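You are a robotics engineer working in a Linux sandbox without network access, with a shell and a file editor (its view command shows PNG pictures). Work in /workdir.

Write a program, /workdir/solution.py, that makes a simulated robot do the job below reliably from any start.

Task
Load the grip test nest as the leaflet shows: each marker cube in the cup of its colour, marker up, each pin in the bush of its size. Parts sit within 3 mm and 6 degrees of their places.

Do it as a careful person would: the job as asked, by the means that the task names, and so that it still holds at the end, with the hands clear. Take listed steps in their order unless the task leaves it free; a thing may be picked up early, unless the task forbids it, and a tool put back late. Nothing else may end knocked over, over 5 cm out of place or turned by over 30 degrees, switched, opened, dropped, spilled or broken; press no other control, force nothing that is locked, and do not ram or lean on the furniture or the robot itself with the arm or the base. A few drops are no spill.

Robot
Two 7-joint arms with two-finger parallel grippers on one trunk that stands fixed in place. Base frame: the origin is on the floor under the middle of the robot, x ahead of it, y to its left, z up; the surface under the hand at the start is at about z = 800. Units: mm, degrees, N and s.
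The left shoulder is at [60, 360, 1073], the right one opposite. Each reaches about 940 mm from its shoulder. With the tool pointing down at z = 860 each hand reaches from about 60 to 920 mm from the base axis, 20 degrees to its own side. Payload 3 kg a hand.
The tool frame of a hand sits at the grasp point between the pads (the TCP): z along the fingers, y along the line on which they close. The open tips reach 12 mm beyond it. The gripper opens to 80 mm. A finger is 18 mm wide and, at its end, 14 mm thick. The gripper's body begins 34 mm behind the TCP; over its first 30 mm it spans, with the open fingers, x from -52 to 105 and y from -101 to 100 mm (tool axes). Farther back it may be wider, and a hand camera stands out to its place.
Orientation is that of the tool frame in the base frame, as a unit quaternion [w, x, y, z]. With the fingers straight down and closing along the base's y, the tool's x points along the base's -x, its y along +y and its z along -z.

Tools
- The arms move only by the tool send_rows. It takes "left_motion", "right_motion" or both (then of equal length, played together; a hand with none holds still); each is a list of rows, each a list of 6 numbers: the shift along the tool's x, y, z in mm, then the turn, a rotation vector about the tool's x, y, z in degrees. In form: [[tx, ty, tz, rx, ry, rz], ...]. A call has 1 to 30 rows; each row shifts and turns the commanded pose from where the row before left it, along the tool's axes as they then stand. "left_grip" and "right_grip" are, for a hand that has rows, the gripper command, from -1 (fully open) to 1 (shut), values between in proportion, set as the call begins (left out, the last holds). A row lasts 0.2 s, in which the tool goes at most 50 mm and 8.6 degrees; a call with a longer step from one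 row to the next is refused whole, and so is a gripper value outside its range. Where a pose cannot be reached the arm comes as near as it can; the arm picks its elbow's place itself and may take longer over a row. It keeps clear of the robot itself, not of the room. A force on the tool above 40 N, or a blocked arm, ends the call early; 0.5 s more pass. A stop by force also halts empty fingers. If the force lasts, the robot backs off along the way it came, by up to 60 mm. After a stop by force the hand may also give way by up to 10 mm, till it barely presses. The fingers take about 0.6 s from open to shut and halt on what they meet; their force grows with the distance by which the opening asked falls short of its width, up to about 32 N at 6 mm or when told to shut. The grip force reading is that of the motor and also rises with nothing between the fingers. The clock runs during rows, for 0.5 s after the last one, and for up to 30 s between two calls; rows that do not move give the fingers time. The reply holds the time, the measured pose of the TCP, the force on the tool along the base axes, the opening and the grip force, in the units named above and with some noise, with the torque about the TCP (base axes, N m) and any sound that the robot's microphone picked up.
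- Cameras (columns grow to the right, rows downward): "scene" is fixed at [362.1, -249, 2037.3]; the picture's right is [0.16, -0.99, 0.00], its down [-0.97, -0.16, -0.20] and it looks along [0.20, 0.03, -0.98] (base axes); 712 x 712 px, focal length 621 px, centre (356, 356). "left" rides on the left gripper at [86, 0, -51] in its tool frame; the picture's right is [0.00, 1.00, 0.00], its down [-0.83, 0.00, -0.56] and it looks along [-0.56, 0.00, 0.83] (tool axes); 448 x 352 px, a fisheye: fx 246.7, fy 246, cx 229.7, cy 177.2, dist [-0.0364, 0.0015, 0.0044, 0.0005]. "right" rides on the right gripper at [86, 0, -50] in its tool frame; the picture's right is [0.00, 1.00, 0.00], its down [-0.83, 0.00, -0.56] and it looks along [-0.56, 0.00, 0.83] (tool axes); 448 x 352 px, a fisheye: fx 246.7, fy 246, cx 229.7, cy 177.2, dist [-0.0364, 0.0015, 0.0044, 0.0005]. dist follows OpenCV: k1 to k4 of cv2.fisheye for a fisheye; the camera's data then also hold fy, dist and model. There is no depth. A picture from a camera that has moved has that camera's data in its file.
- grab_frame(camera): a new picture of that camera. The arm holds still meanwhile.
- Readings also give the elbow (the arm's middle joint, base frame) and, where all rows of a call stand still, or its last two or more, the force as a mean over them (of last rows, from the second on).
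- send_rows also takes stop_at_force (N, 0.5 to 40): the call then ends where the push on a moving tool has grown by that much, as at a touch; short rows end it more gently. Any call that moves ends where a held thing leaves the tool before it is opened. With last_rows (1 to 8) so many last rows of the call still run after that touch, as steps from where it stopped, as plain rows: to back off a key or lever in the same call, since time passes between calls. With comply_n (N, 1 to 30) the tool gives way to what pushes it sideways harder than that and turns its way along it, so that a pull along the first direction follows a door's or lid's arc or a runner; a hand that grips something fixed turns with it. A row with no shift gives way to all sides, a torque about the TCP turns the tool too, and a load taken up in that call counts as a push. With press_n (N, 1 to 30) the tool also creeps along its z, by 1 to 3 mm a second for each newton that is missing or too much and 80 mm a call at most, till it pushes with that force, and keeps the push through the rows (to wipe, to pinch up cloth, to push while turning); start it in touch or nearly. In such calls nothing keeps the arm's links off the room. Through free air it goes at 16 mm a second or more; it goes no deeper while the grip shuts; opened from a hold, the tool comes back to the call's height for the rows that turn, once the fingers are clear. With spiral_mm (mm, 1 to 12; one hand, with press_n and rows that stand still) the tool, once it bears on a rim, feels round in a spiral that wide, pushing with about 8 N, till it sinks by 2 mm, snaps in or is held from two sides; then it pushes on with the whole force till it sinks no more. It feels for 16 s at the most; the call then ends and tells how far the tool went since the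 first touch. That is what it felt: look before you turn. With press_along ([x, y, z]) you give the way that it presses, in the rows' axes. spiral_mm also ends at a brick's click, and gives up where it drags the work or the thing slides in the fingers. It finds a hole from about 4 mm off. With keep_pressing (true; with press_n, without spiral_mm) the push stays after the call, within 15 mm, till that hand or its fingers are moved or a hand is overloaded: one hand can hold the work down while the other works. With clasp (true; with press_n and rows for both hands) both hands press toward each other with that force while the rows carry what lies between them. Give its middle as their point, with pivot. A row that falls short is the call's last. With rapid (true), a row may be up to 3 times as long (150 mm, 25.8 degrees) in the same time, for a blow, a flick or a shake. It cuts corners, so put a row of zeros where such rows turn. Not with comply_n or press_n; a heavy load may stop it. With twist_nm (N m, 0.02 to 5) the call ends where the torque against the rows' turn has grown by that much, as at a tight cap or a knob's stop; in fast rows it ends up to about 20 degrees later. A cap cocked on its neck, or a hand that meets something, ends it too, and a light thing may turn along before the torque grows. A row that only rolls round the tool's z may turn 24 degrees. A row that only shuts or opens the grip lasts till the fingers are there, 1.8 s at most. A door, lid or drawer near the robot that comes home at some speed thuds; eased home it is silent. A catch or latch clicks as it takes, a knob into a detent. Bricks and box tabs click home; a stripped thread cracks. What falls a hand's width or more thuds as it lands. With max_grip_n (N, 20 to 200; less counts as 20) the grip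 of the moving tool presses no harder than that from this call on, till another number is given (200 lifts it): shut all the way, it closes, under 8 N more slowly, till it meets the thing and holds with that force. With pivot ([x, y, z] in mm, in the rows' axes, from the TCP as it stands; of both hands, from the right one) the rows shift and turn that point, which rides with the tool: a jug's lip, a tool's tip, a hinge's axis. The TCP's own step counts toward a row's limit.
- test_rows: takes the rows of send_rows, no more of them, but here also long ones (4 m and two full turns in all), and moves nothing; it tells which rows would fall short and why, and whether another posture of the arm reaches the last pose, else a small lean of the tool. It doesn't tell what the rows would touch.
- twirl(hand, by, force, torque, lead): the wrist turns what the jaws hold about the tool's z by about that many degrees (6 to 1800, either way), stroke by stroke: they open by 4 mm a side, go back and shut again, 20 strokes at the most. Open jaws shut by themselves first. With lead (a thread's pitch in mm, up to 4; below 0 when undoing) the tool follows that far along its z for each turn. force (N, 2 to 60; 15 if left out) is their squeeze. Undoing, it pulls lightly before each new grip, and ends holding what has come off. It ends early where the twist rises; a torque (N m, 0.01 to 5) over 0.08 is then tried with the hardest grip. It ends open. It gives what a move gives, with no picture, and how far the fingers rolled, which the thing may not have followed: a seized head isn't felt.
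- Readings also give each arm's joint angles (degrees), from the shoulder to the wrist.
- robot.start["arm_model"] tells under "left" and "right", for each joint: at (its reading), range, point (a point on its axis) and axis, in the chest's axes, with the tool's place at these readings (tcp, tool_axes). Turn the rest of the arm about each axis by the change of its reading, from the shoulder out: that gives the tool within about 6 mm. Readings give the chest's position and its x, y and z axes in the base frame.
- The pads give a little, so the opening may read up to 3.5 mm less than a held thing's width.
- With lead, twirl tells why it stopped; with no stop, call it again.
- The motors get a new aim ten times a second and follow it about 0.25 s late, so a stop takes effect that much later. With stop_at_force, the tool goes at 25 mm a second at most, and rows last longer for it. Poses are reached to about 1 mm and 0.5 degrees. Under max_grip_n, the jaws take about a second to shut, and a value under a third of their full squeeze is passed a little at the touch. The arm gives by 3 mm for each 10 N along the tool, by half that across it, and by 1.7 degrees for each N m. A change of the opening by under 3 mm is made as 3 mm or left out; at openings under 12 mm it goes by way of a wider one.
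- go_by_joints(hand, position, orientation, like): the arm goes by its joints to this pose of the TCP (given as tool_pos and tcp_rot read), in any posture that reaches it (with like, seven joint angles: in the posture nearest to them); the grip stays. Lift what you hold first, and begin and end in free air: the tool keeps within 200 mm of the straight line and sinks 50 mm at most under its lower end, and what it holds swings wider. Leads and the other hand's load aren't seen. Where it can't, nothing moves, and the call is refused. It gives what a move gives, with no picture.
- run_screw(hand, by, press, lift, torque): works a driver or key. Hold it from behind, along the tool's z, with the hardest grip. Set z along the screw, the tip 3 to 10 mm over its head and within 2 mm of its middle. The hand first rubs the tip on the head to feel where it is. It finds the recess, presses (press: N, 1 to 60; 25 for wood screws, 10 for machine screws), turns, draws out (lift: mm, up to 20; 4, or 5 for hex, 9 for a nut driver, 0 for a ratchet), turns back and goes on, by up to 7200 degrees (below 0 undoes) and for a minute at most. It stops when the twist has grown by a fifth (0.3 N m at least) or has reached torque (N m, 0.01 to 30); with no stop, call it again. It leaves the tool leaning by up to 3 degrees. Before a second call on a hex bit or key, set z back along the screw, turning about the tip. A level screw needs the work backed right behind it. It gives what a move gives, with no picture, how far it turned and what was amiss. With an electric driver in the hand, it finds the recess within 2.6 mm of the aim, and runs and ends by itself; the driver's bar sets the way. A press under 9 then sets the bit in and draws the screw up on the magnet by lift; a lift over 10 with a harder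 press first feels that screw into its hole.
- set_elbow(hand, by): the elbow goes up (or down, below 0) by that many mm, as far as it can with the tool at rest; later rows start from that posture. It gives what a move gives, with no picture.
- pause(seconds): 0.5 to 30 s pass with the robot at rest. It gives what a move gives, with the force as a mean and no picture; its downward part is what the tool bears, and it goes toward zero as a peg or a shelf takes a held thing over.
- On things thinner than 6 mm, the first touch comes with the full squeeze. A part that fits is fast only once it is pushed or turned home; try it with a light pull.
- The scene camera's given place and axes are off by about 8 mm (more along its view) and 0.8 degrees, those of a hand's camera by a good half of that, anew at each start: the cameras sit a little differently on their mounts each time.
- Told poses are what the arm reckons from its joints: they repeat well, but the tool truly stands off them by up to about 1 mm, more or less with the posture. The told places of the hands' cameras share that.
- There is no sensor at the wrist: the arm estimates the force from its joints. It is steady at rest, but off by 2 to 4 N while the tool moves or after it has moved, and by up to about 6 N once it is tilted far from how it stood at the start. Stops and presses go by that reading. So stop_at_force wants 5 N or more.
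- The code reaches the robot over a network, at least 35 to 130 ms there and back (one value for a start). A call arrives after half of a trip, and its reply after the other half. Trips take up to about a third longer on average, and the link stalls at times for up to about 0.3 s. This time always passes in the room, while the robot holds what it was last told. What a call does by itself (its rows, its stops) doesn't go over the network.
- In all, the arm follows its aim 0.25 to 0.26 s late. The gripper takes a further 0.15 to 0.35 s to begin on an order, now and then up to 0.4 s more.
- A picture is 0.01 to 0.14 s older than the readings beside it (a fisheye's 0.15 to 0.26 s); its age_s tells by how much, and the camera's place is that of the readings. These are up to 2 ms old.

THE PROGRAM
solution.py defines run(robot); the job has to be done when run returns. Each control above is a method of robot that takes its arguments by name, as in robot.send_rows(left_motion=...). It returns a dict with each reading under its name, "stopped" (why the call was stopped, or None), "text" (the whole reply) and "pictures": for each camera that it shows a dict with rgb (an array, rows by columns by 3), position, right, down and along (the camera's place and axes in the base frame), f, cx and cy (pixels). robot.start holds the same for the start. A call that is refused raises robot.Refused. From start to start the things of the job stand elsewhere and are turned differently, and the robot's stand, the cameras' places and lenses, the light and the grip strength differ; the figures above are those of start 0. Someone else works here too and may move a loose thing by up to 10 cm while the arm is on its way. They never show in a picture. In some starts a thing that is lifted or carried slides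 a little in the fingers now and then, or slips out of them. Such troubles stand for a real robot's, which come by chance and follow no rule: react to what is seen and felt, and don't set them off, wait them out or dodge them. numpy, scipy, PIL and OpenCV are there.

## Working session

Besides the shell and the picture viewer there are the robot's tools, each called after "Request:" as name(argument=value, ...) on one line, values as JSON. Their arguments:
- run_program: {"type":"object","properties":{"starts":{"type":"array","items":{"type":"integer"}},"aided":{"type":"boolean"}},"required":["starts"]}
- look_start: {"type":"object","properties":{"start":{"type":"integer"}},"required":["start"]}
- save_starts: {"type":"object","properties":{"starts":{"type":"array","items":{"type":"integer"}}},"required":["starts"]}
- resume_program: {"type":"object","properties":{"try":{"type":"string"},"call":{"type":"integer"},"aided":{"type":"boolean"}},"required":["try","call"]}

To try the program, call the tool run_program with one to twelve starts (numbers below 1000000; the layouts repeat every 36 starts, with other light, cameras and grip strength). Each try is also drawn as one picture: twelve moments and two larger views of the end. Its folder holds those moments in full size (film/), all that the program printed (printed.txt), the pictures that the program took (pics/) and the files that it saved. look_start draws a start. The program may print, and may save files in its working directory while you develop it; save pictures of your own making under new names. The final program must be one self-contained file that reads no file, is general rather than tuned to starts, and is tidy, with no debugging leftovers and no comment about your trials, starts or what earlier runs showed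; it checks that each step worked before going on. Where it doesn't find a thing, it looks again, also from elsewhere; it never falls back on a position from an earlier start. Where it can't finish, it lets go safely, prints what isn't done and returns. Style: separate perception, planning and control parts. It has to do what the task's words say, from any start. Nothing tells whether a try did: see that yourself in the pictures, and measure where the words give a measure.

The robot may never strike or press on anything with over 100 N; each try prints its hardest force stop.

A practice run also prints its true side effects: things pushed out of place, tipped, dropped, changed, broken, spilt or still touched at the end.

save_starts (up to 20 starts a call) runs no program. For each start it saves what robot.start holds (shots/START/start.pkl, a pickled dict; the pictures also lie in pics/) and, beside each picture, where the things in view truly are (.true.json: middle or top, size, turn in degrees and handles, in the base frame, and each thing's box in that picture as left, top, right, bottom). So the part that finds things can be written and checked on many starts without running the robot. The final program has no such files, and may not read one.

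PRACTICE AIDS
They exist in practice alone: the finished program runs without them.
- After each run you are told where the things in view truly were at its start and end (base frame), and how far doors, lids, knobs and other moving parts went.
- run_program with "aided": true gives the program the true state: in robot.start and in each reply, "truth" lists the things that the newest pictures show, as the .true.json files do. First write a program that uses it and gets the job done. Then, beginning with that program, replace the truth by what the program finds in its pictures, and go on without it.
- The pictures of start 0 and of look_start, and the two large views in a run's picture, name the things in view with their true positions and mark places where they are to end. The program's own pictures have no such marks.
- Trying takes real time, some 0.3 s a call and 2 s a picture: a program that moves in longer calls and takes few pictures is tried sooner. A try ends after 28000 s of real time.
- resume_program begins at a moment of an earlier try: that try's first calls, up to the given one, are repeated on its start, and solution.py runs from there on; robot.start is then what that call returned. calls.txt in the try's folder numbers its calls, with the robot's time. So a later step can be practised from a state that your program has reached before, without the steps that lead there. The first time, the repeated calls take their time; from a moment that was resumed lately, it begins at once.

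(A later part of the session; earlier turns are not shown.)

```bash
        camera = View(robot.start["pictures"][hand], self.mount).told
        self.tool_from_camera = inverse(camera) @ self.tool

    def note(self, reply):
        w, x, y, z = reply[f"{self.hand}_tcp_rot"]
        self.tool = pose(reply[f"{self.hand}_tool_pos"], Rotation.from_quat((x, y, z, w)).as_matrix())
        self.opening = reply[f"{self.hand}_width"]
        self.joints = np.array(reply[f"{self.hand}_joint angles"])

    def call(self, control, **arguments):
        try:
            return getattr(self.robot, control)(**arguments)
        except self.robot.Refused as refusal:
            raise Setback(f"the robot refused {control}: {refusal}") from refusal

    def look(self):
        picture = self.call("grab_frame", camera=self.hand)["pictures"][self.hand]
        return View(picture, self.mount, self.tool_from_camera, self.opening)

    # Moving

    def send(self, rows, opening=None, **options):
        """Plays the rows and returns why they were stopped, if they were."""
        if opening is not None:
            options[f"{self.hand}_grip"] = 1.0 - opening / 40.0
        for first in range(0, len(rows), ROWS_PER_CALL):
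            options[f"{self.hand}_motion"] = rows[first:first + ROWS_PER_CALL]
            reply = self.call("send_rows", **options)
            self.note(reply)
            if self.part and self.opening < self.part.width - 4.5:
                self.part.whereabouts = pos(self.tool)
                self.part = self.grip = None
                raise Slip("it slipped out of the fingers")
            if reply["stopped"]:
                return reply["stopped"]
        return None

    def follow(self, poses, step=20.0, opening=None):
        """Goes through the poses in free air."""
        stopped = self.send(rows_along(np.array([self.tool, *poses]), step) + STILL, opening)
        if stopped:
            self.send(STILL * 3)
            self.caution += 25.0
            raise Setback(stopped)
        if not within(apart(self.tool, poses[-1]), (8.0, 4.0)):
            raise Setback(f"the {self.hand} arm fell short of its aim")

    def reaches(self, path):
        rows = rows_along(np.array([self.tool, *path]), 120.0, 25.0)[:ROWS_PER_CALL]
        return "fall short" not in self.call("test_rows", **{f"{self.hand}_motion": rows})["text"]

    def travel(self, goal, world, opening=None):
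        """Goes over everything on the bench to the goal, or to as low above it as is safe."""
        body = gripper(max(self.opening, opening or 0.0))
        if self.part:
            body += self.part.solid.placed(self.grip)
        obstacles = world.obstacles() + keep_out(world, self.part)
        margin = min(self.caution, 100.0) + (16.0 if self.part else 24.0)
        for bend in (0.0, 0.5, 1.0):
            path = plan_path(self.hand, self.tool, self.joints[-1], goal, body, obstacles, margin, bend)
            if self.reaches(path):
                return self.follow(path, 30.0 if self.part else 45.0, opening)
        raise Setback(f"the way is out of the {self.hand} arm's reach")

    def park(self, world):
        """Goes out of the way, and brings back an elbow that has wandered."""
        home = PARKED[self.hand]
        if apart(self.tool, home)[0] > 20.0:
            self.travel(home, world)
        if np.abs(self.joints - PARKED_JOINTS).max() > 6.0:
            x, y, z, w = Rotation.from_matrix(rot(home)).as_quat().tolist()
            self.note(self.call("go_by_joints", hand=self.hand, position=pos(home).tolist(),
                                orientation=[w, x, y, z], like=PARKED_JOINTS))

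    def rise(self, height):
        self.follow([shifted(self.tool, height * way_out(self.tool))], 18.0)

    def feel_along(self, shift, step, force=TOUCH_FORCE):
        """Goes slowly by the shift, or till it touches something."""
        poses = np.array([self.tool, shifted(self.tool, shift)])
        self.send(rows_along(poses, step), stop_at_force=force)

    def height_over(self, goal):
        return pos(self.tool)[2] - pos(goal)[2]

    # Handling a part

    def take(self, part, place, grasp):
        """Lowers the open fingers round the part at that place, grips it and lifts it."""
        self.follow([shifted(grasp, 28.0 * way_out(grasp))])
        self.feel_along(pos(grasp) - pos(self.tool), 3.5)
        if self.height_over(grasp) > 3.0:
            self.rise(36.0)
            raise Setback("the fingers met something on the way down")
        grip = clamped(part, inverse(self.tool) @ place)
        self.send(STILL * 6, opening=0.0)
        if not -4.0 < self.opening - part.width < 2.0:
            self.let_go(part)
            raise Setback("the fingers did not close on it squarely")
        self.part, self.grip = part, grip
        self.rise(36.0)

    def line_up(self, goal):
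        """Sinks in short steps till the foot of the held part is right over its place."""
        foot = pos(self.grip) - self.part.drop(goal @ self.grip) * rot(goal)[2]
        for _ in range(3):
            error = (transform(goal, foot) - transform(self.tool, foot)) * (1, 1, 0)
            if np.linalg.norm(error) > 0.4:
                self.follow([shifted(self.tool, error - 1.7 * Z)])

    def set_down(self, goal, depth):
        """Lowers the held part by feel; depth is that of its seat, or 0 on the bench."""
        slack = depth / 2 if depth else 14.0
        self.feel_along(-(self.height_over(goal) + 9.0) * Z, 2.2)
        if depth and self.height_over(goal) > slack:  # it may be on the chamfer
            self.feel_along(-(self.height_over(goal) + 9.0) * Z, 2.2, PUSH_FORCE)
        if depth and self.part.round and abs(self.height_over(goal) - depth) < 6.0:
            self.send(STILL * 3, press_n=10.0, spiral_mm=4.0,
                      press_along=(-rot(self.tool)[2]).tolist())
        if not -6.5 < self.height_over(goal) < slack:
            self.rise(depth + 25.0 - self.height_over(goal))
            raise Setback("it did not come to rest at the height of its place")

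    def let_go(self, part):
        self.part = self.grip = None
        self.send(STILL * 4, opening=open_for(part))
        self.rise(65.0)


class Job:
    """Surveys the bench, loads the parts one by one and checks the result."""

    def __init__(self, robot):
        self.world, self.scene_mount = World(), Mount()
        self.arms = {hand: Arm(robot, hand) for hand in HANDS}
        self.first_overview = self.overview_before_part = None
        self.failures, self.searched = [], []

    def holding_arm(self):
        return next((arm for arm in self.arms.values() if arm.part), None)

    def make_way_for(self, hand):
        """Parks the arms, all but the one named."""
        for arm in self.arms.values():
            if arm.hand != hand:
                arm.park(self.world)

    @contextlib.contextmanager
    def trying(self, arm, tool):
        """Holds a setback against the tool pose at which it came about."""
        try:
            yield
        except Setback as setback:
            self.failures.append(Failure(arm.hand, tool, setback.blame))
            raise

    @staticmethod
    def persist(step, tries=4):
        """Repeats a step that meets with a setback."""
        for _ in range(tries - 1):
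            try:
                return step()
            except Setback as setback:
                print(f"Trying again: {setback}")
        return step()

    # Looking

    def overview(self):
        """A picture of the whole bench with the arms out of the way."""
        self.make_way_for(None)
        reply = self.arms["right"].call("grab_frame", camera="scene")
        view = View(reply["pictures"]["scene"], self.scene_mount)
        self.world.glance(view)
        return view

    def look_round(self, target, headings=(-60, 0, 60), distance=230.0, hand=None):
        """Views of a point from several sides, by the given hand or else the nearer one."""
        hand = hand or min(HANDS, key=lambda side: np.linalg.norm(target - SHOULDERS[side]))
        self.make_way_for(hand)
        views = []
        for heading in headings:
            vantage = plan_view(self.world, hand, target, heading, distance)
            if vantage is not None:
                with contextlib.suppress(Setback):
                    self.arms[hand].travel(vantage, self.world)
                    views.append(self.arms[hand].look())
        return views

    def sweep(self):
        """Views of the whole bench from the hands, one after the other."""
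        for point in np.array(SWEEP):
            yield from self.look_round(point, (0,), 330.0)

    def survey(self):
        """Finds the fixtures, and how the three cameras sit."""
        world = self.world
        overview = self.overview()
        for thing in world.fixtures:
            if thing.pose is None and not any(world.see(thing, [v], UPRIGHT) for v in self.sweep()):
                raise Setback(f"the {thing.name} was not found")
        racked = world.contents(world.rack)
        for hand, things in (("right", [world.nest]), ("left", racked or [world.rack])):
            middle = np.mean([pos(thing.pose) for thing in things], axis=0)
            views = self.look_round(middle, (-50, 0, 50), 260.0, hand)
            if len(views) < 2 or not world.calibrate_hand(things, views):
                raise Setback(f"the {hand} camera's views do not agree")
        self.first_overview = overview = self.overview()
        world.calibrate_scene(overview, [world.nest, *racked])
        for thing in (world.bench, world.block, *world.contents(None)):
            world.see(thing, [overview], ON_LEVEL)

    def search_at(self, part, spot):
        self.searched.append(spot)
        views = self.look_round(spot)
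        return bool(views) and self.world.discover(part, views, spot)

    def find(self, part):
        """Follows up what the overview suggests, then goes over the whole bench."""
        earlier = [self.overview_before_part, self.first_overview]
        leads = self.world.leads(part, self.overview(), earlier, self.searched)
        if any(self.search_at(part, spot) for spot in leads[:8]):
            return
        for view in self.sweep():
            if any(self.search_at(part, spot) for spot in self.world.coloured_spots(part, view)[:2]):
                return
        raise Missing("it was not found")

    def inspect(self):
        world = self.world
        self.overview()
        views = self.look_round(pos(world.nest.pose) + 40.0 * Z, (-40, 40), hand="right")
        if not views:
            raise Setback("the nest could not be looked at")
        for part in world.contents(world.nest):
            world.confirm(part, views)

    # Loading

    def fetch(self, part):
        """Picks the part up, after a look from just above it."""
        world = self.world
        for _ in range(4):
            if part.pose is None:
                self.find(part)
            if part.holder is world.nest:
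                return
            plan, expected = plan_transfer(world, part, self.failures), part.pose
            if plan is None:
                world.forget(part)
                raise Setback("no hand can take it where it is")
            self.make_way_for(plan.hand)
            arm, grasp = self.arms[plan.hand], expected @ inverse(plan.grip)
            with self.trying(arm, grasp):
                arm.travel(shifted(grasp, 70.0 * way_out(grasp)), world, open_for(part))
                seen = world.see(part, [arm.look()])
                if not seen:
                    self.overview()
                if within(part.misfit(part.pose, expected), (6.0, 6.0)):
                    place = world.at_rest(part)
                    world.forget(part)
                    if seen:
                        return arm.take(part, place, place @ inverse(plan.grip))
        raise Setback("it does not stay in one place")

    def aim(self, arm, plan, nest_at_planning):
        """Looks at the held part and the nest; returns the tool pose that puts the part in place."""
        view, nest = arm.look(), self.world.nest
        arm.grip = see_held(arm.part, arm.grip, view)
        target = plan.target
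        if plan.seated:
            view.hand += arm.part.solid.grown(1.0).placed(view.tool @ arm.grip)
            if not self.world.see(nest, [view], ON_LEVEL if arm.part.round else TRACK):
                arm.caution += 50.0
                raise Setback("the nest is not in sight")
            target = nest.pose @ inverse(nest_at_planning) @ target
        return target @ inverse(arm.grip)

    def approach(self, arm, plan, depth):
        """Brings the part close over its place; returns the goal, or None if that has changed."""
        nest, planned = self.world.nest.pose, plan.target @ inverse(arm.grip)
        arm.travel(shifted(planned, (depth + 20.0) * Z), self.world)
        rough = self.aim(arm, plan, nest)
        if not within(apart(rough, planned), (10.0, 6.0)):
            return None
        arm.follow([shifted(rough, (depth + HOVER) * Z)])
        if not plan.seated:
            return rough
        goal = self.aim(arm, plan, nest)
        if not within(apart(goal, rough), (4.0, 2.0)):
            return None
        arm.line_up(goal)
        return goal

    def deliver(self, arm, to_seat=True):
        """Puts the held part into its seat or, where a new grip is needed, on the bench."""
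        world, part = self.world, arm.part
        plan = plan_place(world, part, arm.hand, arm.grip[None], np.zeros(1), pos(arm.tool),
                          self.failures, to_seat)
        if plan is None:
            raise Setback("there is no place for it")
        depth = world.nest.depth(part) if plan.seated else 0.0
        with self.trying(arm, plan.target @ inverse(arm.grip)):
            goal = self.approach(arm, plan, depth)
            if goal is None:
                return
            arm.set_down(goal, depth)
        world.put(part, goal @ arm.grip)
        world.set_holder(part, world.nest if plan.seated else None)
        arm.let_go(part)
        if plan.seated:
            world.confirm(part, [arm.look()])

    def load(self, part):
        self.failures, self.searched = [], []
        for arm in self.arms.values():
            arm.caution = 0.0
        self.overview_before_part = self.persist(self.overview)
        for _ in range(ATTEMPTS):
            try:
                if self.holding_arm():
                    self.deliver(self.holding_arm())
                elif part.holder is self.world.nest:
                    break
                else:
                    self.fetch(part)
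            except Setback as setback:
                print(f"{part.name}: {setback}")
            except Missing as missing:
                print(f"{part.name}: {missing}")
                break
        self.empty_hands()

    def empty_hands(self):
        """Sets down a part that is still held: on a bare spot, or else straight below."""
        for _ in range(4):
            if self.holding_arm():
                with contextlib.suppress(Setback):
                    self.deliver(self.holding_arm(), to_seat=False)
        arm = self.holding_arm()
        if arm:
            with contextlib.suppress(Setback):
                arm.feel_along((TABLE_Z - pos(arm.tool)[2]) * Z, 3.5)
                arm.let_go(arm.part)

    def run(self):
        try:
            self.persist(self.survey)
            for _ in range(ROUNDS):
                if self.world.to_do():
                    for part in self.world.to_do():
                        self.load(part)
                    self.persist(self.inspect)
        except Setback as setback:
            print(f"Stopping: {setback}")
        for arm in self.arms.values():
            with contextlib.suppress(Setback):
                arm.park(self.world)
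        names = ", ".join(part.name for part in self.world.to_do())
        print(f"Not done. Not in the nest: {names}." if names else "All parts are in the nest.")


def run(robot):
    Job(robot).run()
E
python - <<'E'
s=open('/workdir/dev/hooks.py').read()
s=s.replace("_wrap(Job, 'check', lambda r, t, b, j, part, views: _log('   CHECK', part.name, 'lost' if part.pose is None else np.array(part.misfit(part.pose, j.world.nest.seat(part)))))",
"_wrap(World, 'confirm', lambda r, t, b, w, part, views: _log('   CHECK', part.name, 'lost' if part.pose is None else np.array(part.misfit(part.pose, w.nest.seat(part)))))\n_wrap(World, 'leads', lambda r, t, b, *a: _log('   LEADS', [x[:2].round().tolist() for x in r[:8]]))\n_wrap(globals(), 'plan_place', lambda r, t, b, w, part, hand, grips, *a: len(grips) == 1 and _log('PLACE', part.name, 'none' if r is None else 'seat=%s cost %.1f %s' % (r.seated, r.cost, _d(r.target))))")
s=s.replace("_wrap(World, 'discover', lambda r, t, b, w, part, views, spot: _log('   DISCOVER', part.name, spot, r, _d(part.pose) if r else '', '%.1fs' % t))",
"_wrap(World, 'discover', lambda r, t, b, w, part, views, spot: _log('   DISCOVER', part.name, spot, len(views), r, _d(part.pose) + ' m%.2f' % merit(fit(part, part.pose, views, w.solids(part), ON_LEVEL * .001, (1.5,))) if r else '', part.holder and part.holder.name, '%.1fs' % t))")
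open('/workdir/dev/hooks.py','w').write(s)
E
grep -n "plan_transfer\|plan_place\|is_seated\|things" dev/t_plan.py; ./build.sh dev && python -c "import solution"; python -m pyflakes core.py 2>&1 | head
```

```text
17:        t0=time.time(); pl=plan_transfer(W,p); dt=time.time()-t0
python3.13: No module named pyflakes
```

```bash
cd /workdir && cat build.sh && wc -l src/*.py && cat src/a_geometry.py src/b_shapes.py
```

```text
#!/bin/bash
cd /workdir; cat src/[a-z]_*.py > core.py
if [ "$1" = dev ]; then cat core.py dev/hooks.py $2 > solution.py; fi
if [ "$1" = final ]; then cp core.py solution.py; fi
  192 src/a_geometry.py
  374 src/b_shapes.py
  222 src/c_view.py
  164 src/d_detect.py
  310 src/e_world.py
  299 src/f_plan.py
  401 src/g_control.py
 1962 total
"""Loads the grip test nest: five marker cubes into their cups, three pins into their bushes.

The parts go in the leaflet's order and each marker is turned as the leaflet draws it.  The file
has five sections: geometry, the shapes of the things, perception (pictures to poses), planning
(poses to grasps and paths) and control (moves, checks and the job).  Units: mm, degrees, N.
"""
import contextlib
import functools
import itertools
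from collections import namedtuple

import cv2
import numpy as np
from scipy.spatial.transform import Rotation, Slerp

# ======================================================================================
# Geometry.  A pose is a 4 x 4 matrix; most helpers also take stacks of them.
# ======================================================================================

X, Y, Z = np.eye(3)
TOOL_DOWN = np.diag([-1.0, 1.0, -1.0])


def unit(v):
    return v / (np.linalg.norm(v, axis=-1, keepdims=True) + 1e-12)


def wrap(degrees):
    return (degrees + 180.0) % 360.0 - 180.0


def turn(axis, degrees):
    """The rotation (or rotations) about a unit axis."""
    cross = np.cross(np.eye(3), axis)
    a = np.radians(np.asarray(degrees, float))[..., None, None]
    return np.eye(3) + np.sin(a) * cross + (1.0 - np.cos(a)) * (cross @ cross)


def turn_onto(a, b):
    """The smallest rotation that takes direction a to direction b."""
    return turn(unit(np.cross(a, b)), angle_between(a, b))


def from_rotvec(degrees):
    return Rotation.from_rotvec(degrees, degrees=True).as_matrix()


def to_rotvec(rotation):
    return Rotation.from_matrix(rotation).as_rotvec(degrees=True)


def pose(position=(0.0, 0.0, 0.0), rotation=np.eye(3)):
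    position, rotation = np.asarray(position, float), np.asarray(rotation, float)
    result = np.zeros(np.broadcast_shapes(position.shape[:-1], rotation.shape[:-2]) + (4, 4))
    result[..., :3, :3], result[..., :3, 3], result[..., 3, 3] = rotation, position, 1.0
    return result


def flat(x, y, z, yaw=0.0):
    return pose((x, y, z), turn(Z, yaw))


def pos(poses):
    return poses[..., :3, 3]


def rot(poses):
    return poses[..., :3, :3]


def inverse(poses):
    back = np.swapaxes(rot(poses), -1, -2)
    return pose(-(back @ pos(poses)[..., None])[..., 0], back)


def transform(frame, points):
    return np.asarray(points, float) @ rot(frame).T + pos(frame)


def shifted(poses, shift):
    return pose(pos(poses) + shift, rot(poses))


def bearing(vectors):
    return np.degrees(np.arctan2(vectors[..., 1], vectors[..., 0]))


def yaw_of(poses):
    return bearing(rot(poses)[..., 0])


def angle_between(a, b):
    return np.degrees(np.arccos(np.clip(np.sum(a * b, axis=-1), -1.0, 1.0)))


def apart(a, b):
    """The distance and the angle between two poses."""
    return np.linalg.norm(pos(a) - pos(b)), np.linalg.norm(to_rotvec(rot(a).T @ rot(b)))


def tool_rotation(yaw, pitch=0.0, roll=0.0):
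    """Fingers down at no pitch and roll; a pitch above 0 raises the camera's side."""
    return turn(Z, yaw) @ TOOL_DOWN @ turn(Y, pitch) @ turn(X, roll)


def tool_angles(rotation):
    """Yaw, pitch and roll as tool_rotation takes them."""
    yaw, pitch, roll = Rotation.from_matrix(rotation @ TOOL_DOWN).as_euler("ZYX", degrees=True)
    return np.array([yaw, pitch, -roll])


class Boxes:
    """A solid, or several, as a set of oriented boxes."""

    def __init__(self, frames=(), halves=()):
        self.frames = np.reshape(frames, (-1, 4, 4))
        self.halves = np.reshape(halves, (-1, 3))

    @classmethod
    def span(cls, xs, ys, zs, frame=np.eye(4)):
        bounds = np.array([xs, ys, zs], float)
        return cls(frame @ pose(bounds.mean(1)), np.ptp(bounds, axis=1) / 2)

    @classmethod
    def column(cls, radius, zs, frame=np.eye(4)):
        """An upright cylinder, as the octagon within it."""
        long, short = radius * 0.924, radius * 0.383
        return cls.join(cls.span((-long, long), (-short, short), zs, frame @ flat(0, 0, 0, a))
                        for a in (0, 45, 90, 135))

    @classmethod
    def join(cls, solids):
        solids = [cls(), *solids]
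        return cls(np.concatenate([s.frames for s in solids]),
                   np.concatenate([s.halves for s in solids]))

    def __add__(self, other):
        return Boxes.join([self, other])

    def placed(self, frame):
        return Boxes(frame @ self.frames, self.halves)

    def grown(self, margin):
        return Boxes(self.frames, self.halves + margin)

    def local(self, points):
        """The points in the axes of each box: boxes by points by 3."""
        return (points[None] - pos(self.frames)[:, None]) @ rot(self.frames)

    def distance(self, points):
        """How far each point lies from the nearest box."""
        outside = np.maximum(np.abs(self.local(points)) - self.halves[:, None], 0.0)
        return np.linalg.norm(outside, axis=2).min(0, initial=np.inf)

    def hide(self, points, eye):
        """Which points have a box between them and the eye."""
        start = self.local(points)
        step = self.local(eye[None]) - start
        step[np.abs(step) < 1e-9] = 1e-9
        reach = np.copysign(self.halves[:, None], step)
        enter, leave = ((-reach - start) / step).max(2), ((reach - start) / step).min(2)
        return ((leave > np.maximum(enter, 0.0)) & (enter < 1.0)).any(0)

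    def clearance(self, poses, others, limit=30.0):
        """For this solid at each pose, its gap to the others up to limit; below 0 in overlap."""
        mine = poses[:, None] @ self.frames
        centres = others.local(pos(mine).reshape(-1, 3))
        rough = np.linalg.norm(np.maximum(np.abs(centres) - others.halves[:, None], 0.0), axis=2)
        rough = rough.reshape(len(others.halves), *mine.shape[:2])
        other, index, own = np.nonzero(rough - np.linalg.norm(self.halves, axis=1) < limit)
        result = np.full(len(poses), float(limit))
        relative = inverse(others.frames)[other] @ mine[index, own]
        np.minimum.at(result, index, box_gap(others.halves[other], self.halves[own], relative))
        return result


def box_gap(half_a, half_b, b_in_a):
    """The widest gap along the fifteen separating axes, for pairs of boxes."""
    r, t, size = rot(b_in_a), pos(b_in_a), np.abs(rot(b_in_a))
    gap = (np.abs(t) - half_a - np.einsum("nij,nj->ni", size, half_b)).max(1)
    along_b = np.abs(np.einsum("ni,nij->nj", t, r))
    gap = np.maximum(gap, (along_b - half_b - np.einsum("ni,nij->nj", half_a, size)).max(1))
    for i, j in itertools.product(range(3), repeat=2):
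        i1, i2, j1, j2 = (i + 1) % 3, (i + 2) % 3, (j + 1) % 3, (j + 2) % 3
        length = np.hypot(r[:, i1, j], r[:, i2, j])
        free = (np.abs(t[:, i2] * r[:, i1, j] - t[:, i1] * r[:, i2, j])
                - half_a[:, i1] * size[:, i2, j] - half_a[:, i2] * size[:, i1, j]
                - half_b[:, j1] * size[:, i, j2] - half_b[:, j2] * size[:, i, j1])
        gap = np.where(length > 0.05, np.maximum(gap, free / np.maximum(length, 0.05)), gap)
    return gap


# ======================================================================================
# The things: their solid shapes, and the edges that they show to a camera.
# ======================================================================================

TABLE_Z = 800.0
ORDER = ("blue", "yellow", "red", "green", "orange", "copper", "steel", "brass")
HUES = {"blue": (-126, 25), "yellow": (45, 10), "red": (3, 9), "green": (129, 25),
        "orange": (20, 8), "copper": (21, 10), "brass": (40, 10)}  # middle and spread
HUE_AXES = np.array([[1.0, -0.5, -0.5], [0.0, 0.866, -0.866]])
MARKERS = {"blue": "11011 01110 01010 01011 11100", "yellow": "11100 00101 10110 01001 11011",
           "red": "10110 01101 11001 00111 10010", "green": "01101 10011 00110 11100 01011",
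           "orange": "00111 11010 01001 10101 01110"}
BENCH_MARKER = "011100 001000 100100 000001 010010 111011"
PIN_RADII = {"copper": 10.5, "steel": 6.5, "brass": 8.5}

BRIGHTER = np.ones(3) / 3.0
EITHER_WAY = np.zeros(3)

# Samples of edges: where they are, their direction, a direction into their inner side and how
# the colour changes toward that side (EITHER_WAY where that depends on light and background).
Edges = namedtuple("Edges", "points along inward contrast")


def edges(points, along, inward, contrast):
    return Edges(*np.broadcast_arrays(points, along, inward, contrast))


def join_edges(groups):
    return Edges(*(np.concatenate(field) for field in zip(*groups)))


def place_edges(group, frame):
    return Edges(transform(frame, group.points), group.along @ rot(frame).T,
                 group.inward @ rot(frame).T, group.contrast)


def pick_edges(group, keep):
    return Edges(*(field[keep] for field in group))


def line(middle, along, half, inward, contrast, count=7):
    steps = np.linspace(-half, half, count)[:, None]
    return edges(middle + steps * along, along, inward, contrast)


def circle(centre, radius, contrast, count=20):
    """A level circle, whose inner side is toward its centre."""
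    outward = turn(Z, np.arange(count) * 360.0 / count) @ X
    return edges(centre + radius * outward, np.cross(Z, outward), -outward, contrast)


def tint(name):
    """The change of colour from grey toward a thing's own."""
    if name not in HUES:
        return EITHER_WAY
    return unit(turn(Z, HUES[name][0])[:2, 0] @ HUE_AXES)


def box_edges(half, eye, outline, crease, count=7):
    """The outline and the creases of a box round the origin."""
    groups = []
    for i, j in ((0, 1), (0, 2), (1, 2)):
        along = np.eye(3)[3 - i - j]
        for a, b in itertools.product(np.outer((1, -1), np.eye(3)[i]), np.outer((1, -1), np.eye(3)[j])):
            middle = (a + b) * half
            facing = np.array([a, b]) @ unit(eye - middle)
            if facing.max() > 0.12 and np.abs(facing).min() > 0.03:
                inward = -b if facing[0] > facing[1] else -a
                contrast = crease if facing.min() > 0 else outline
                groups.append(line(middle, along, 0.8 * half @ along, inward, contrast, count))
    return join_edges(groups)


class Marker:
    """A square black and white pattern in the plane z = 0, with a black frame on white."""

    def __init__(self, rows, side):
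        self.bits = np.array([[int(c) for c in row] for row in rows.split()], np.uint8)
        self.side = side
        cells = np.pad(np.pad(self.bits, 1), 1, constant_values=1).astype(float)
        step, mid = side / (len(cells) - 2), (len(cells) - 1) / 2
        groups = []
        for (di, dj), across, along in (((0, 1), X, Y), ((1, 0), -Y, X)):
            for (i, j), change in np.ndenumerate(np.diff(cells, axis=dj)):
                if change:
                    middle = step * np.array([j + dj / 2 - mid, mid - i - di / 2, 0.0])
                    groups.append(edges(middle[None], along, across * change, BRIGHTER))
        self.pattern = join_edges(groups)
        rows, columns = np.indices(cells.shape).reshape(2, -1)
        self.centres = step * np.c_[columns - mid, mid - rows, 0 * rows]
        self.white = cells.ravel() > 0
        self.corners = side / 2 * np.array([[-1, 1, 0], [1, 1, 0], [1, -1, 0], [-1, -1, 0]])


class Thing:
    """Something on the bench: its pose (None while not known) and the thing that holds it."""

    solid = Boxes()
    convex, round = True, False

    def __init__(self, name):
        self.name, self.pose, self.holder = name, None, None
        self.store = None  # the holder in which it belongs before the job
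        self.whereabouts = None  # the point at which it was last seen or felt

    def edges(self, eye):
        """The edges that face an eye; both in the thing's own axes."""
        raise NotImplementedError


class Die(Thing):
    """The coloured body of a cube, whichever way its marker faces."""

    HALF = 19.0
    width = 2 * HALF
    solid = Boxes(np.eye(4), [HALF] * 3)

    def edges(self, eye):
        return box_edges(np.full(3, self.HALF - 0.35), eye, tint(self.name), EITHER_WAY, 9)


class Cube(Die):
    """A die with its marker on the face toward +z."""

    def __init__(self, name):
        super().__init__(name)
        self.marker = Marker(MARKERS[name], 28.0)

    def misfit(self, place, wanted):
        """How far, in mm and degrees, the cube at one pose is from another."""
        return apart(place, wanted)

    def drop(self, place):
        """How far its lowest point lies below its middle."""
        return self.HALF * np.abs(rot(place)[2]).sum()

    def edges(self, eye):
        body = super().edges(eye)
        if unit(eye - self.HALF * Z)[2] < 0.2:
            return pick_edges(body, body.contrast.any(1))
        body = pick_edges(body, body.contrast.any(1) & (body.points[:, 2] < self.HALF - 1))
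        return join_edges([body, place_edges(self.marker.pattern, pose(self.HALF * Z))])


class Pin(Thing):
    """A metal cylinder along z whose ends are alike."""

    HALF = 30.0
    CHAMFER = 0.8
    round = True

    def __init__(self, name):
        super().__init__(name)
        self.radius = PIN_RADII[name]
        self.width = 2 * self.radius
        self.solid = Boxes.column(self.radius, (-self.HALF, self.HALF))

    def misfit(self, place, wanted):
        """How far, in mm and degrees, the pin at one pose is from another."""
        angle = angle_between(rot(place)[:, 2], rot(wanted)[:, 2])
        return np.linalg.norm(pos(place) - pos(wanted)), min(angle, 180.0 - angle)

    def drop(self, place):
        """How far its lowest point lies below its middle."""
        return self.HALF * abs(place[2, 2]) + self.radius * np.hypot(*place[:2, 2])

    def edges(self, eye):
        groups, colour = [], tint(self.name)
        off_axis = np.hypot(*eye[:2])
        if off_axis > 2 * self.radius:
            spread = np.degrees(np.arccos(self.radius / off_axis))
            for outward in turn(Z, [spread, -spread]) @ (eye * (1, 1, 0) / off_axis):
                groups.append(line(self.radius * outward, Z, self.HALF - 3, -outward, colour, 19))
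        for end in (Z, -Z):
            rim = circle(end * (self.HALF - self.CHAMFER / 2), self.radius - self.CHAMFER / 2, colour)
            sight = unit(eye - rim.points)
            wall, cap = -np.sum(sight * rim.inward, 1), sight @ end
            far_side = pick_edges(rim, (wall < -0.1) & (cap > 0.1))
            near_side = pick_edges(rim, (wall > 0.1) & (cap < -0.05))
            crease = pick_edges(rim, (wall > 0.1) & (cap > 0.35))
            groups += [far_side, edges(near_side.points, near_side.along, -end, colour),
                       edges(*crease[:3], EITHER_WAY)]
        return join_edges(groups)


class Nest(Thing):
    """The plate with its cups and bushes; the origin is on the table under its middle."""

    PLATE = (98.0, 125.0, 8.0)
    CUPS = {"blue": (0.0, -25.5, 842.0, 45.0), "yellow": (-61.0, 35.5, 826.0, 30.0),
            "red": (61.0, 35.5, 826.0, 0.0), "green": (-61.0, -86.5, 812.0, 15.0),
            "orange": (61.0, -86.5, 812.0, -30.0)}
    CUP_INNER, CUP_OUTER, CUP_DEPTH = 20.25, 23.6, 12.0
    BUSHES = {"copper": (-60.0, 102.45), "steel": (0.0, 102.45), "brass": (60.0, 102.45)}
    BUSH_PLAY, BUSH_WALL, BUSH_TOP, BUSH_FLOOR = 0.35, 4.4, 29.4, 8.0
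    convex = False

    def __init__(self):
        super().__init__("nest")
        self.filled = set()
        x, y, top = self.PLATE
        inner, outer = self.CUP_INNER, self.CUP_OUTER
        solids = [Boxes.span((-x, x), (-y, y), (0, top))]
        for name in self.CUPS:
            floor = self.cup(name)
            solids.append(Boxes.span((-outer, outer), (-outer, outer), (-pos(floor)[2], 0), floor))
            solids += [Boxes.span((inner, outer), (-outer, outer), (0, self.CUP_DEPTH),
                                  floor @ flat(0, 0, 0, a)) for a in (0, 90, 180, 270)]
        for name, place in self.BUSHES.items():
            solids.append(Boxes.column(self.bore(name) + self.BUSH_WALL, (0, self.BUSH_TOP),
                                       flat(*place, 0)))
        self.solid = Boxes.join(solids)

    def cup(self, name):
        x, y, floor, yaw = self.CUPS[name]
        return flat(x, y, floor - TABLE_Z, yaw)

    def bore(self, name):
        return PIN_RADII[name] + self.BUSH_PLAY

    def slot(self, part):
        """Where a part belongs, in the nest's axes."""
        if part.name in self.CUPS:
            return self.cup(part.name) @ pose(part.HALF * Z)
        return flat(*self.BUSHES[part.name], self.BUSH_FLOOR + part.HALF)

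    def seat(self, part):
        return self.pose @ self.slot(part)

    def depth(self, part):
        """How deep a part sits in its seat."""
        return self.CUP_DEPTH if part.name in self.CUPS else self.BUSH_TOP - self.BUSH_FLOOR

    def edges(self, eye):
        groups = []
        for name, quarter in itertools.product(self.CUPS, (0, 90, 180, 270)):
            frame = self.cup(name) @ flat(0, 0, 0, quarter)
            groups.append(place_edges(self.wall_edges(name, transform(inverse(frame), eye)), frame))
        for name, place in self.BUSHES.items():
            top = np.array([*place, self.BUSH_TOP])
            outer = circle(top, self.bore(name) + self.BUSH_WALL, -BRIGHTER)
            wall = -np.sum(unit(eye - outer.points) * outer.inward, 1)
            groups += [pick_edges(outer, wall < -0.03),
                       edges(*pick_edges(outer, wall > 0.15)[:3], BRIGHTER)]
            if name not in self.filled:
                groups.append(circle(top, self.bore(name), -BRIGHTER))
        return join_edges(groups)

    def wall_edges(self, name, eye):
        """Where the colour of the cup wall at +x ends, on its outer and its inner side."""
        groups, top = [], self.CUP_DEPTH * Z
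        for x, outward in ((self.CUP_OUTER, X), (self.CUP_INNER, -X)):
            if (eye - x * X) @ outward > 0:
                groups.append(line(x * X, Y, 15.0, Z - outward, tint(name)))
            else:
                groups.append(line(x * X + top, Y, 15.0, -outward, tint(name)))
        return join_edges(groups[:1] if name in self.filled else groups)


class PinBlock(Thing):
    """The block in which the pins are stored; the origin is on the table under its middle."""

    HALVES = np.array([65.0, 25.0, 15.0])
    HOLES = {"copper": 42.0, "steel": 0.0, "brass": -42.0}
    FLOOR = 6.0
    solid = Boxes(pose(HALVES[2] * Z), HALVES)

    def __init__(self):
        super().__init__("pin block")

    def slot(self, pin):
        """A pin in its hole, in the block's axes."""
        return flat(self.HOLES[pin.name], 0, self.FLOOR + pin.HALF)

    def edges(self, eye):
        middle = self.HALVES[2] * Z
        body = box_edges(self.HALVES - 0.3, eye - middle, EITHER_WAY, EITHER_WAY, 12)
        return place_edges(body, pose(middle))


class Rack(Thing):
    """The tray with six pockets for cubes; the origin is on the table under its middle."""

    HALVES = np.array([110.0, 77.0, 11.0])
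    PITCH, POCKET, FLOOR = 66.0, 22.0, 8.0
    POCKETS = {"yellow": (-66.0, 33.0), "orange": (0.0, 33.0),
               "red": (-66.0, -33.0), "green": (0.0, -33.0)}
    convex = False

    def __init__(self):
        super().__init__("rack")
        (x, y, _), top, rib = self.HALVES, 2 * self.HALVES[2], self.PITCH / 2 - self.POCKET
        solids = [Boxes.span((-x, x), (-y, y), (0, self.FLOOR))]
        solids += [Boxes.span((-x, x), (v - rib, v + rib), (0, top)) for v in (-66, 0, 66)]
        solids += [Boxes.span((u - rib, u + rib), (-y, y), (0, top)) for u in (-99, -33, 33, 99)]
        self.solid = Boxes.join(solids)

    def slot(self, cube):
        """A cube in its pocket, in the rack's axes."""
        return flat(*self.POCKETS[cube.name], self.FLOOR + cube.HALF)

    def edges(self, eye):
        middle = self.HALVES[2] * Z
        groups = [place_edges(box_edges(self.HALVES, eye - middle, EITHER_WAY, EITHER_WAY, 12),
                              pose(middle))]
        for u, v, out in itertools.product((-66, 0, 66), (-33, 33), (X, Y, -X, -Y)):
            rim = np.array([u, v, 2 * self.HALVES[2]]) + self.POCKET * out
            groups.append(line(rim, np.cross(Z, out), 14.0, out, BRIGHTER, 4))
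        return join_edges(groups)


class Group(Thing):
    """A holder with its contents, which hide some of its edges and may add their own."""

    convex = False

    def __init__(self, holder, contents, with_edges):
        super().__init__(holder.name)
        members = [(holder, np.eye(4)), *contents]
        self.shown = members if with_edges else members[:1]
        self.solid = Boxes.join(thing.solid.placed(place) for thing, place in members)

    def edges(self, eye):
        return join_edges(place_edges(thing.edges(transform(inverse(place), eye)), place)
                          for thing, place in self.shown)


class Bench(Thing):
    """The bench and its furniture, in the axes of the large marker in its corner."""

    TOP = Boxes.span((-1193, 56), (-630, 255), (-30, 0))
    marker = Marker(BENCH_MARKER, 82.0)
    solid = Boxes.join([
        Boxes.span((-479, -59), (0, 12), (0, 300), pose((0, 23, 0), turn(X, -28))),  # leaflet
        Boxes.span((-525, -490), (40, 170), (0, 18)),  # pen
        Boxes.span((-840, -576), (-3, 150), (0, 50)),  # console
        Boxes.span((-835, -580), (20, 120), (0, 80)),  # its controls
        Boxes.span((-840, -576), (110, 160), (0, 125)),  # its display
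        Boxes.span((-954, -828), (-329, -231), (0, 15)),  # chequered board
        Boxes.span((-1181, -1011), (-345, -125), (0, 21)),  # scale
        Boxes.span((-1156, -1056), (-80, -10), (0, 32)),  # sponge
        Boxes.span((-1166, -1071), (15, 105), (0, 260)),  # spray bottle
        Boxes.span((-1186, -936), (175, 255), (0, 115))])  # socket

    def __init__(self):
        super().__init__("bench")

    def edges(self, eye):
        return self.marker.pattern


TABLE = Boxes.span((0, 1600), (-1600, 1600), (TABLE_Z - 300, TABLE_Z))

# The hand, in the tool's axes.
PALM = Boxes.span((-25, 25), (-103, 103), (-56, -34))
WRIST = Boxes.join([Boxes.span((-32, 32), (-107, 107), (-155, -56)),
                    Boxes.span((-53, -28), (-19, 19), (-86, -43)),
                    Boxes.span((-47, 47), (-47, 47), (-270, -100))])
BETWEEN_FINGERS = Boxes.span((-25, 25), (-25, 25), (-40, -4))
CAMERA = pose((86.0, 0.0, -51.0), turn(Y, -34.0))
CAMERA_BODY = (Boxes.span((-14, 14), (-14, 14), (-26, 1), CAMERA)
               + Boxes.span((30, 90), (-8, 8), (-105, -62)))


def gripper(opening):
    return Boxes.join([PALM, WRIST, CAMERA_BODY, fingers(opening)])


def fingers(opening):
    steps = ((9.5, (0, 15), (-10, 12)), (10, (7, 21), (-18, -10)), (11, (9, 27), (-35, -18)))
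    return Boxes.join(Boxes.span((-x, x), side * (opening / 2 + np.array(ys)), zs)
                      for side in (1, -1) for x, ys, zs in steps)
```

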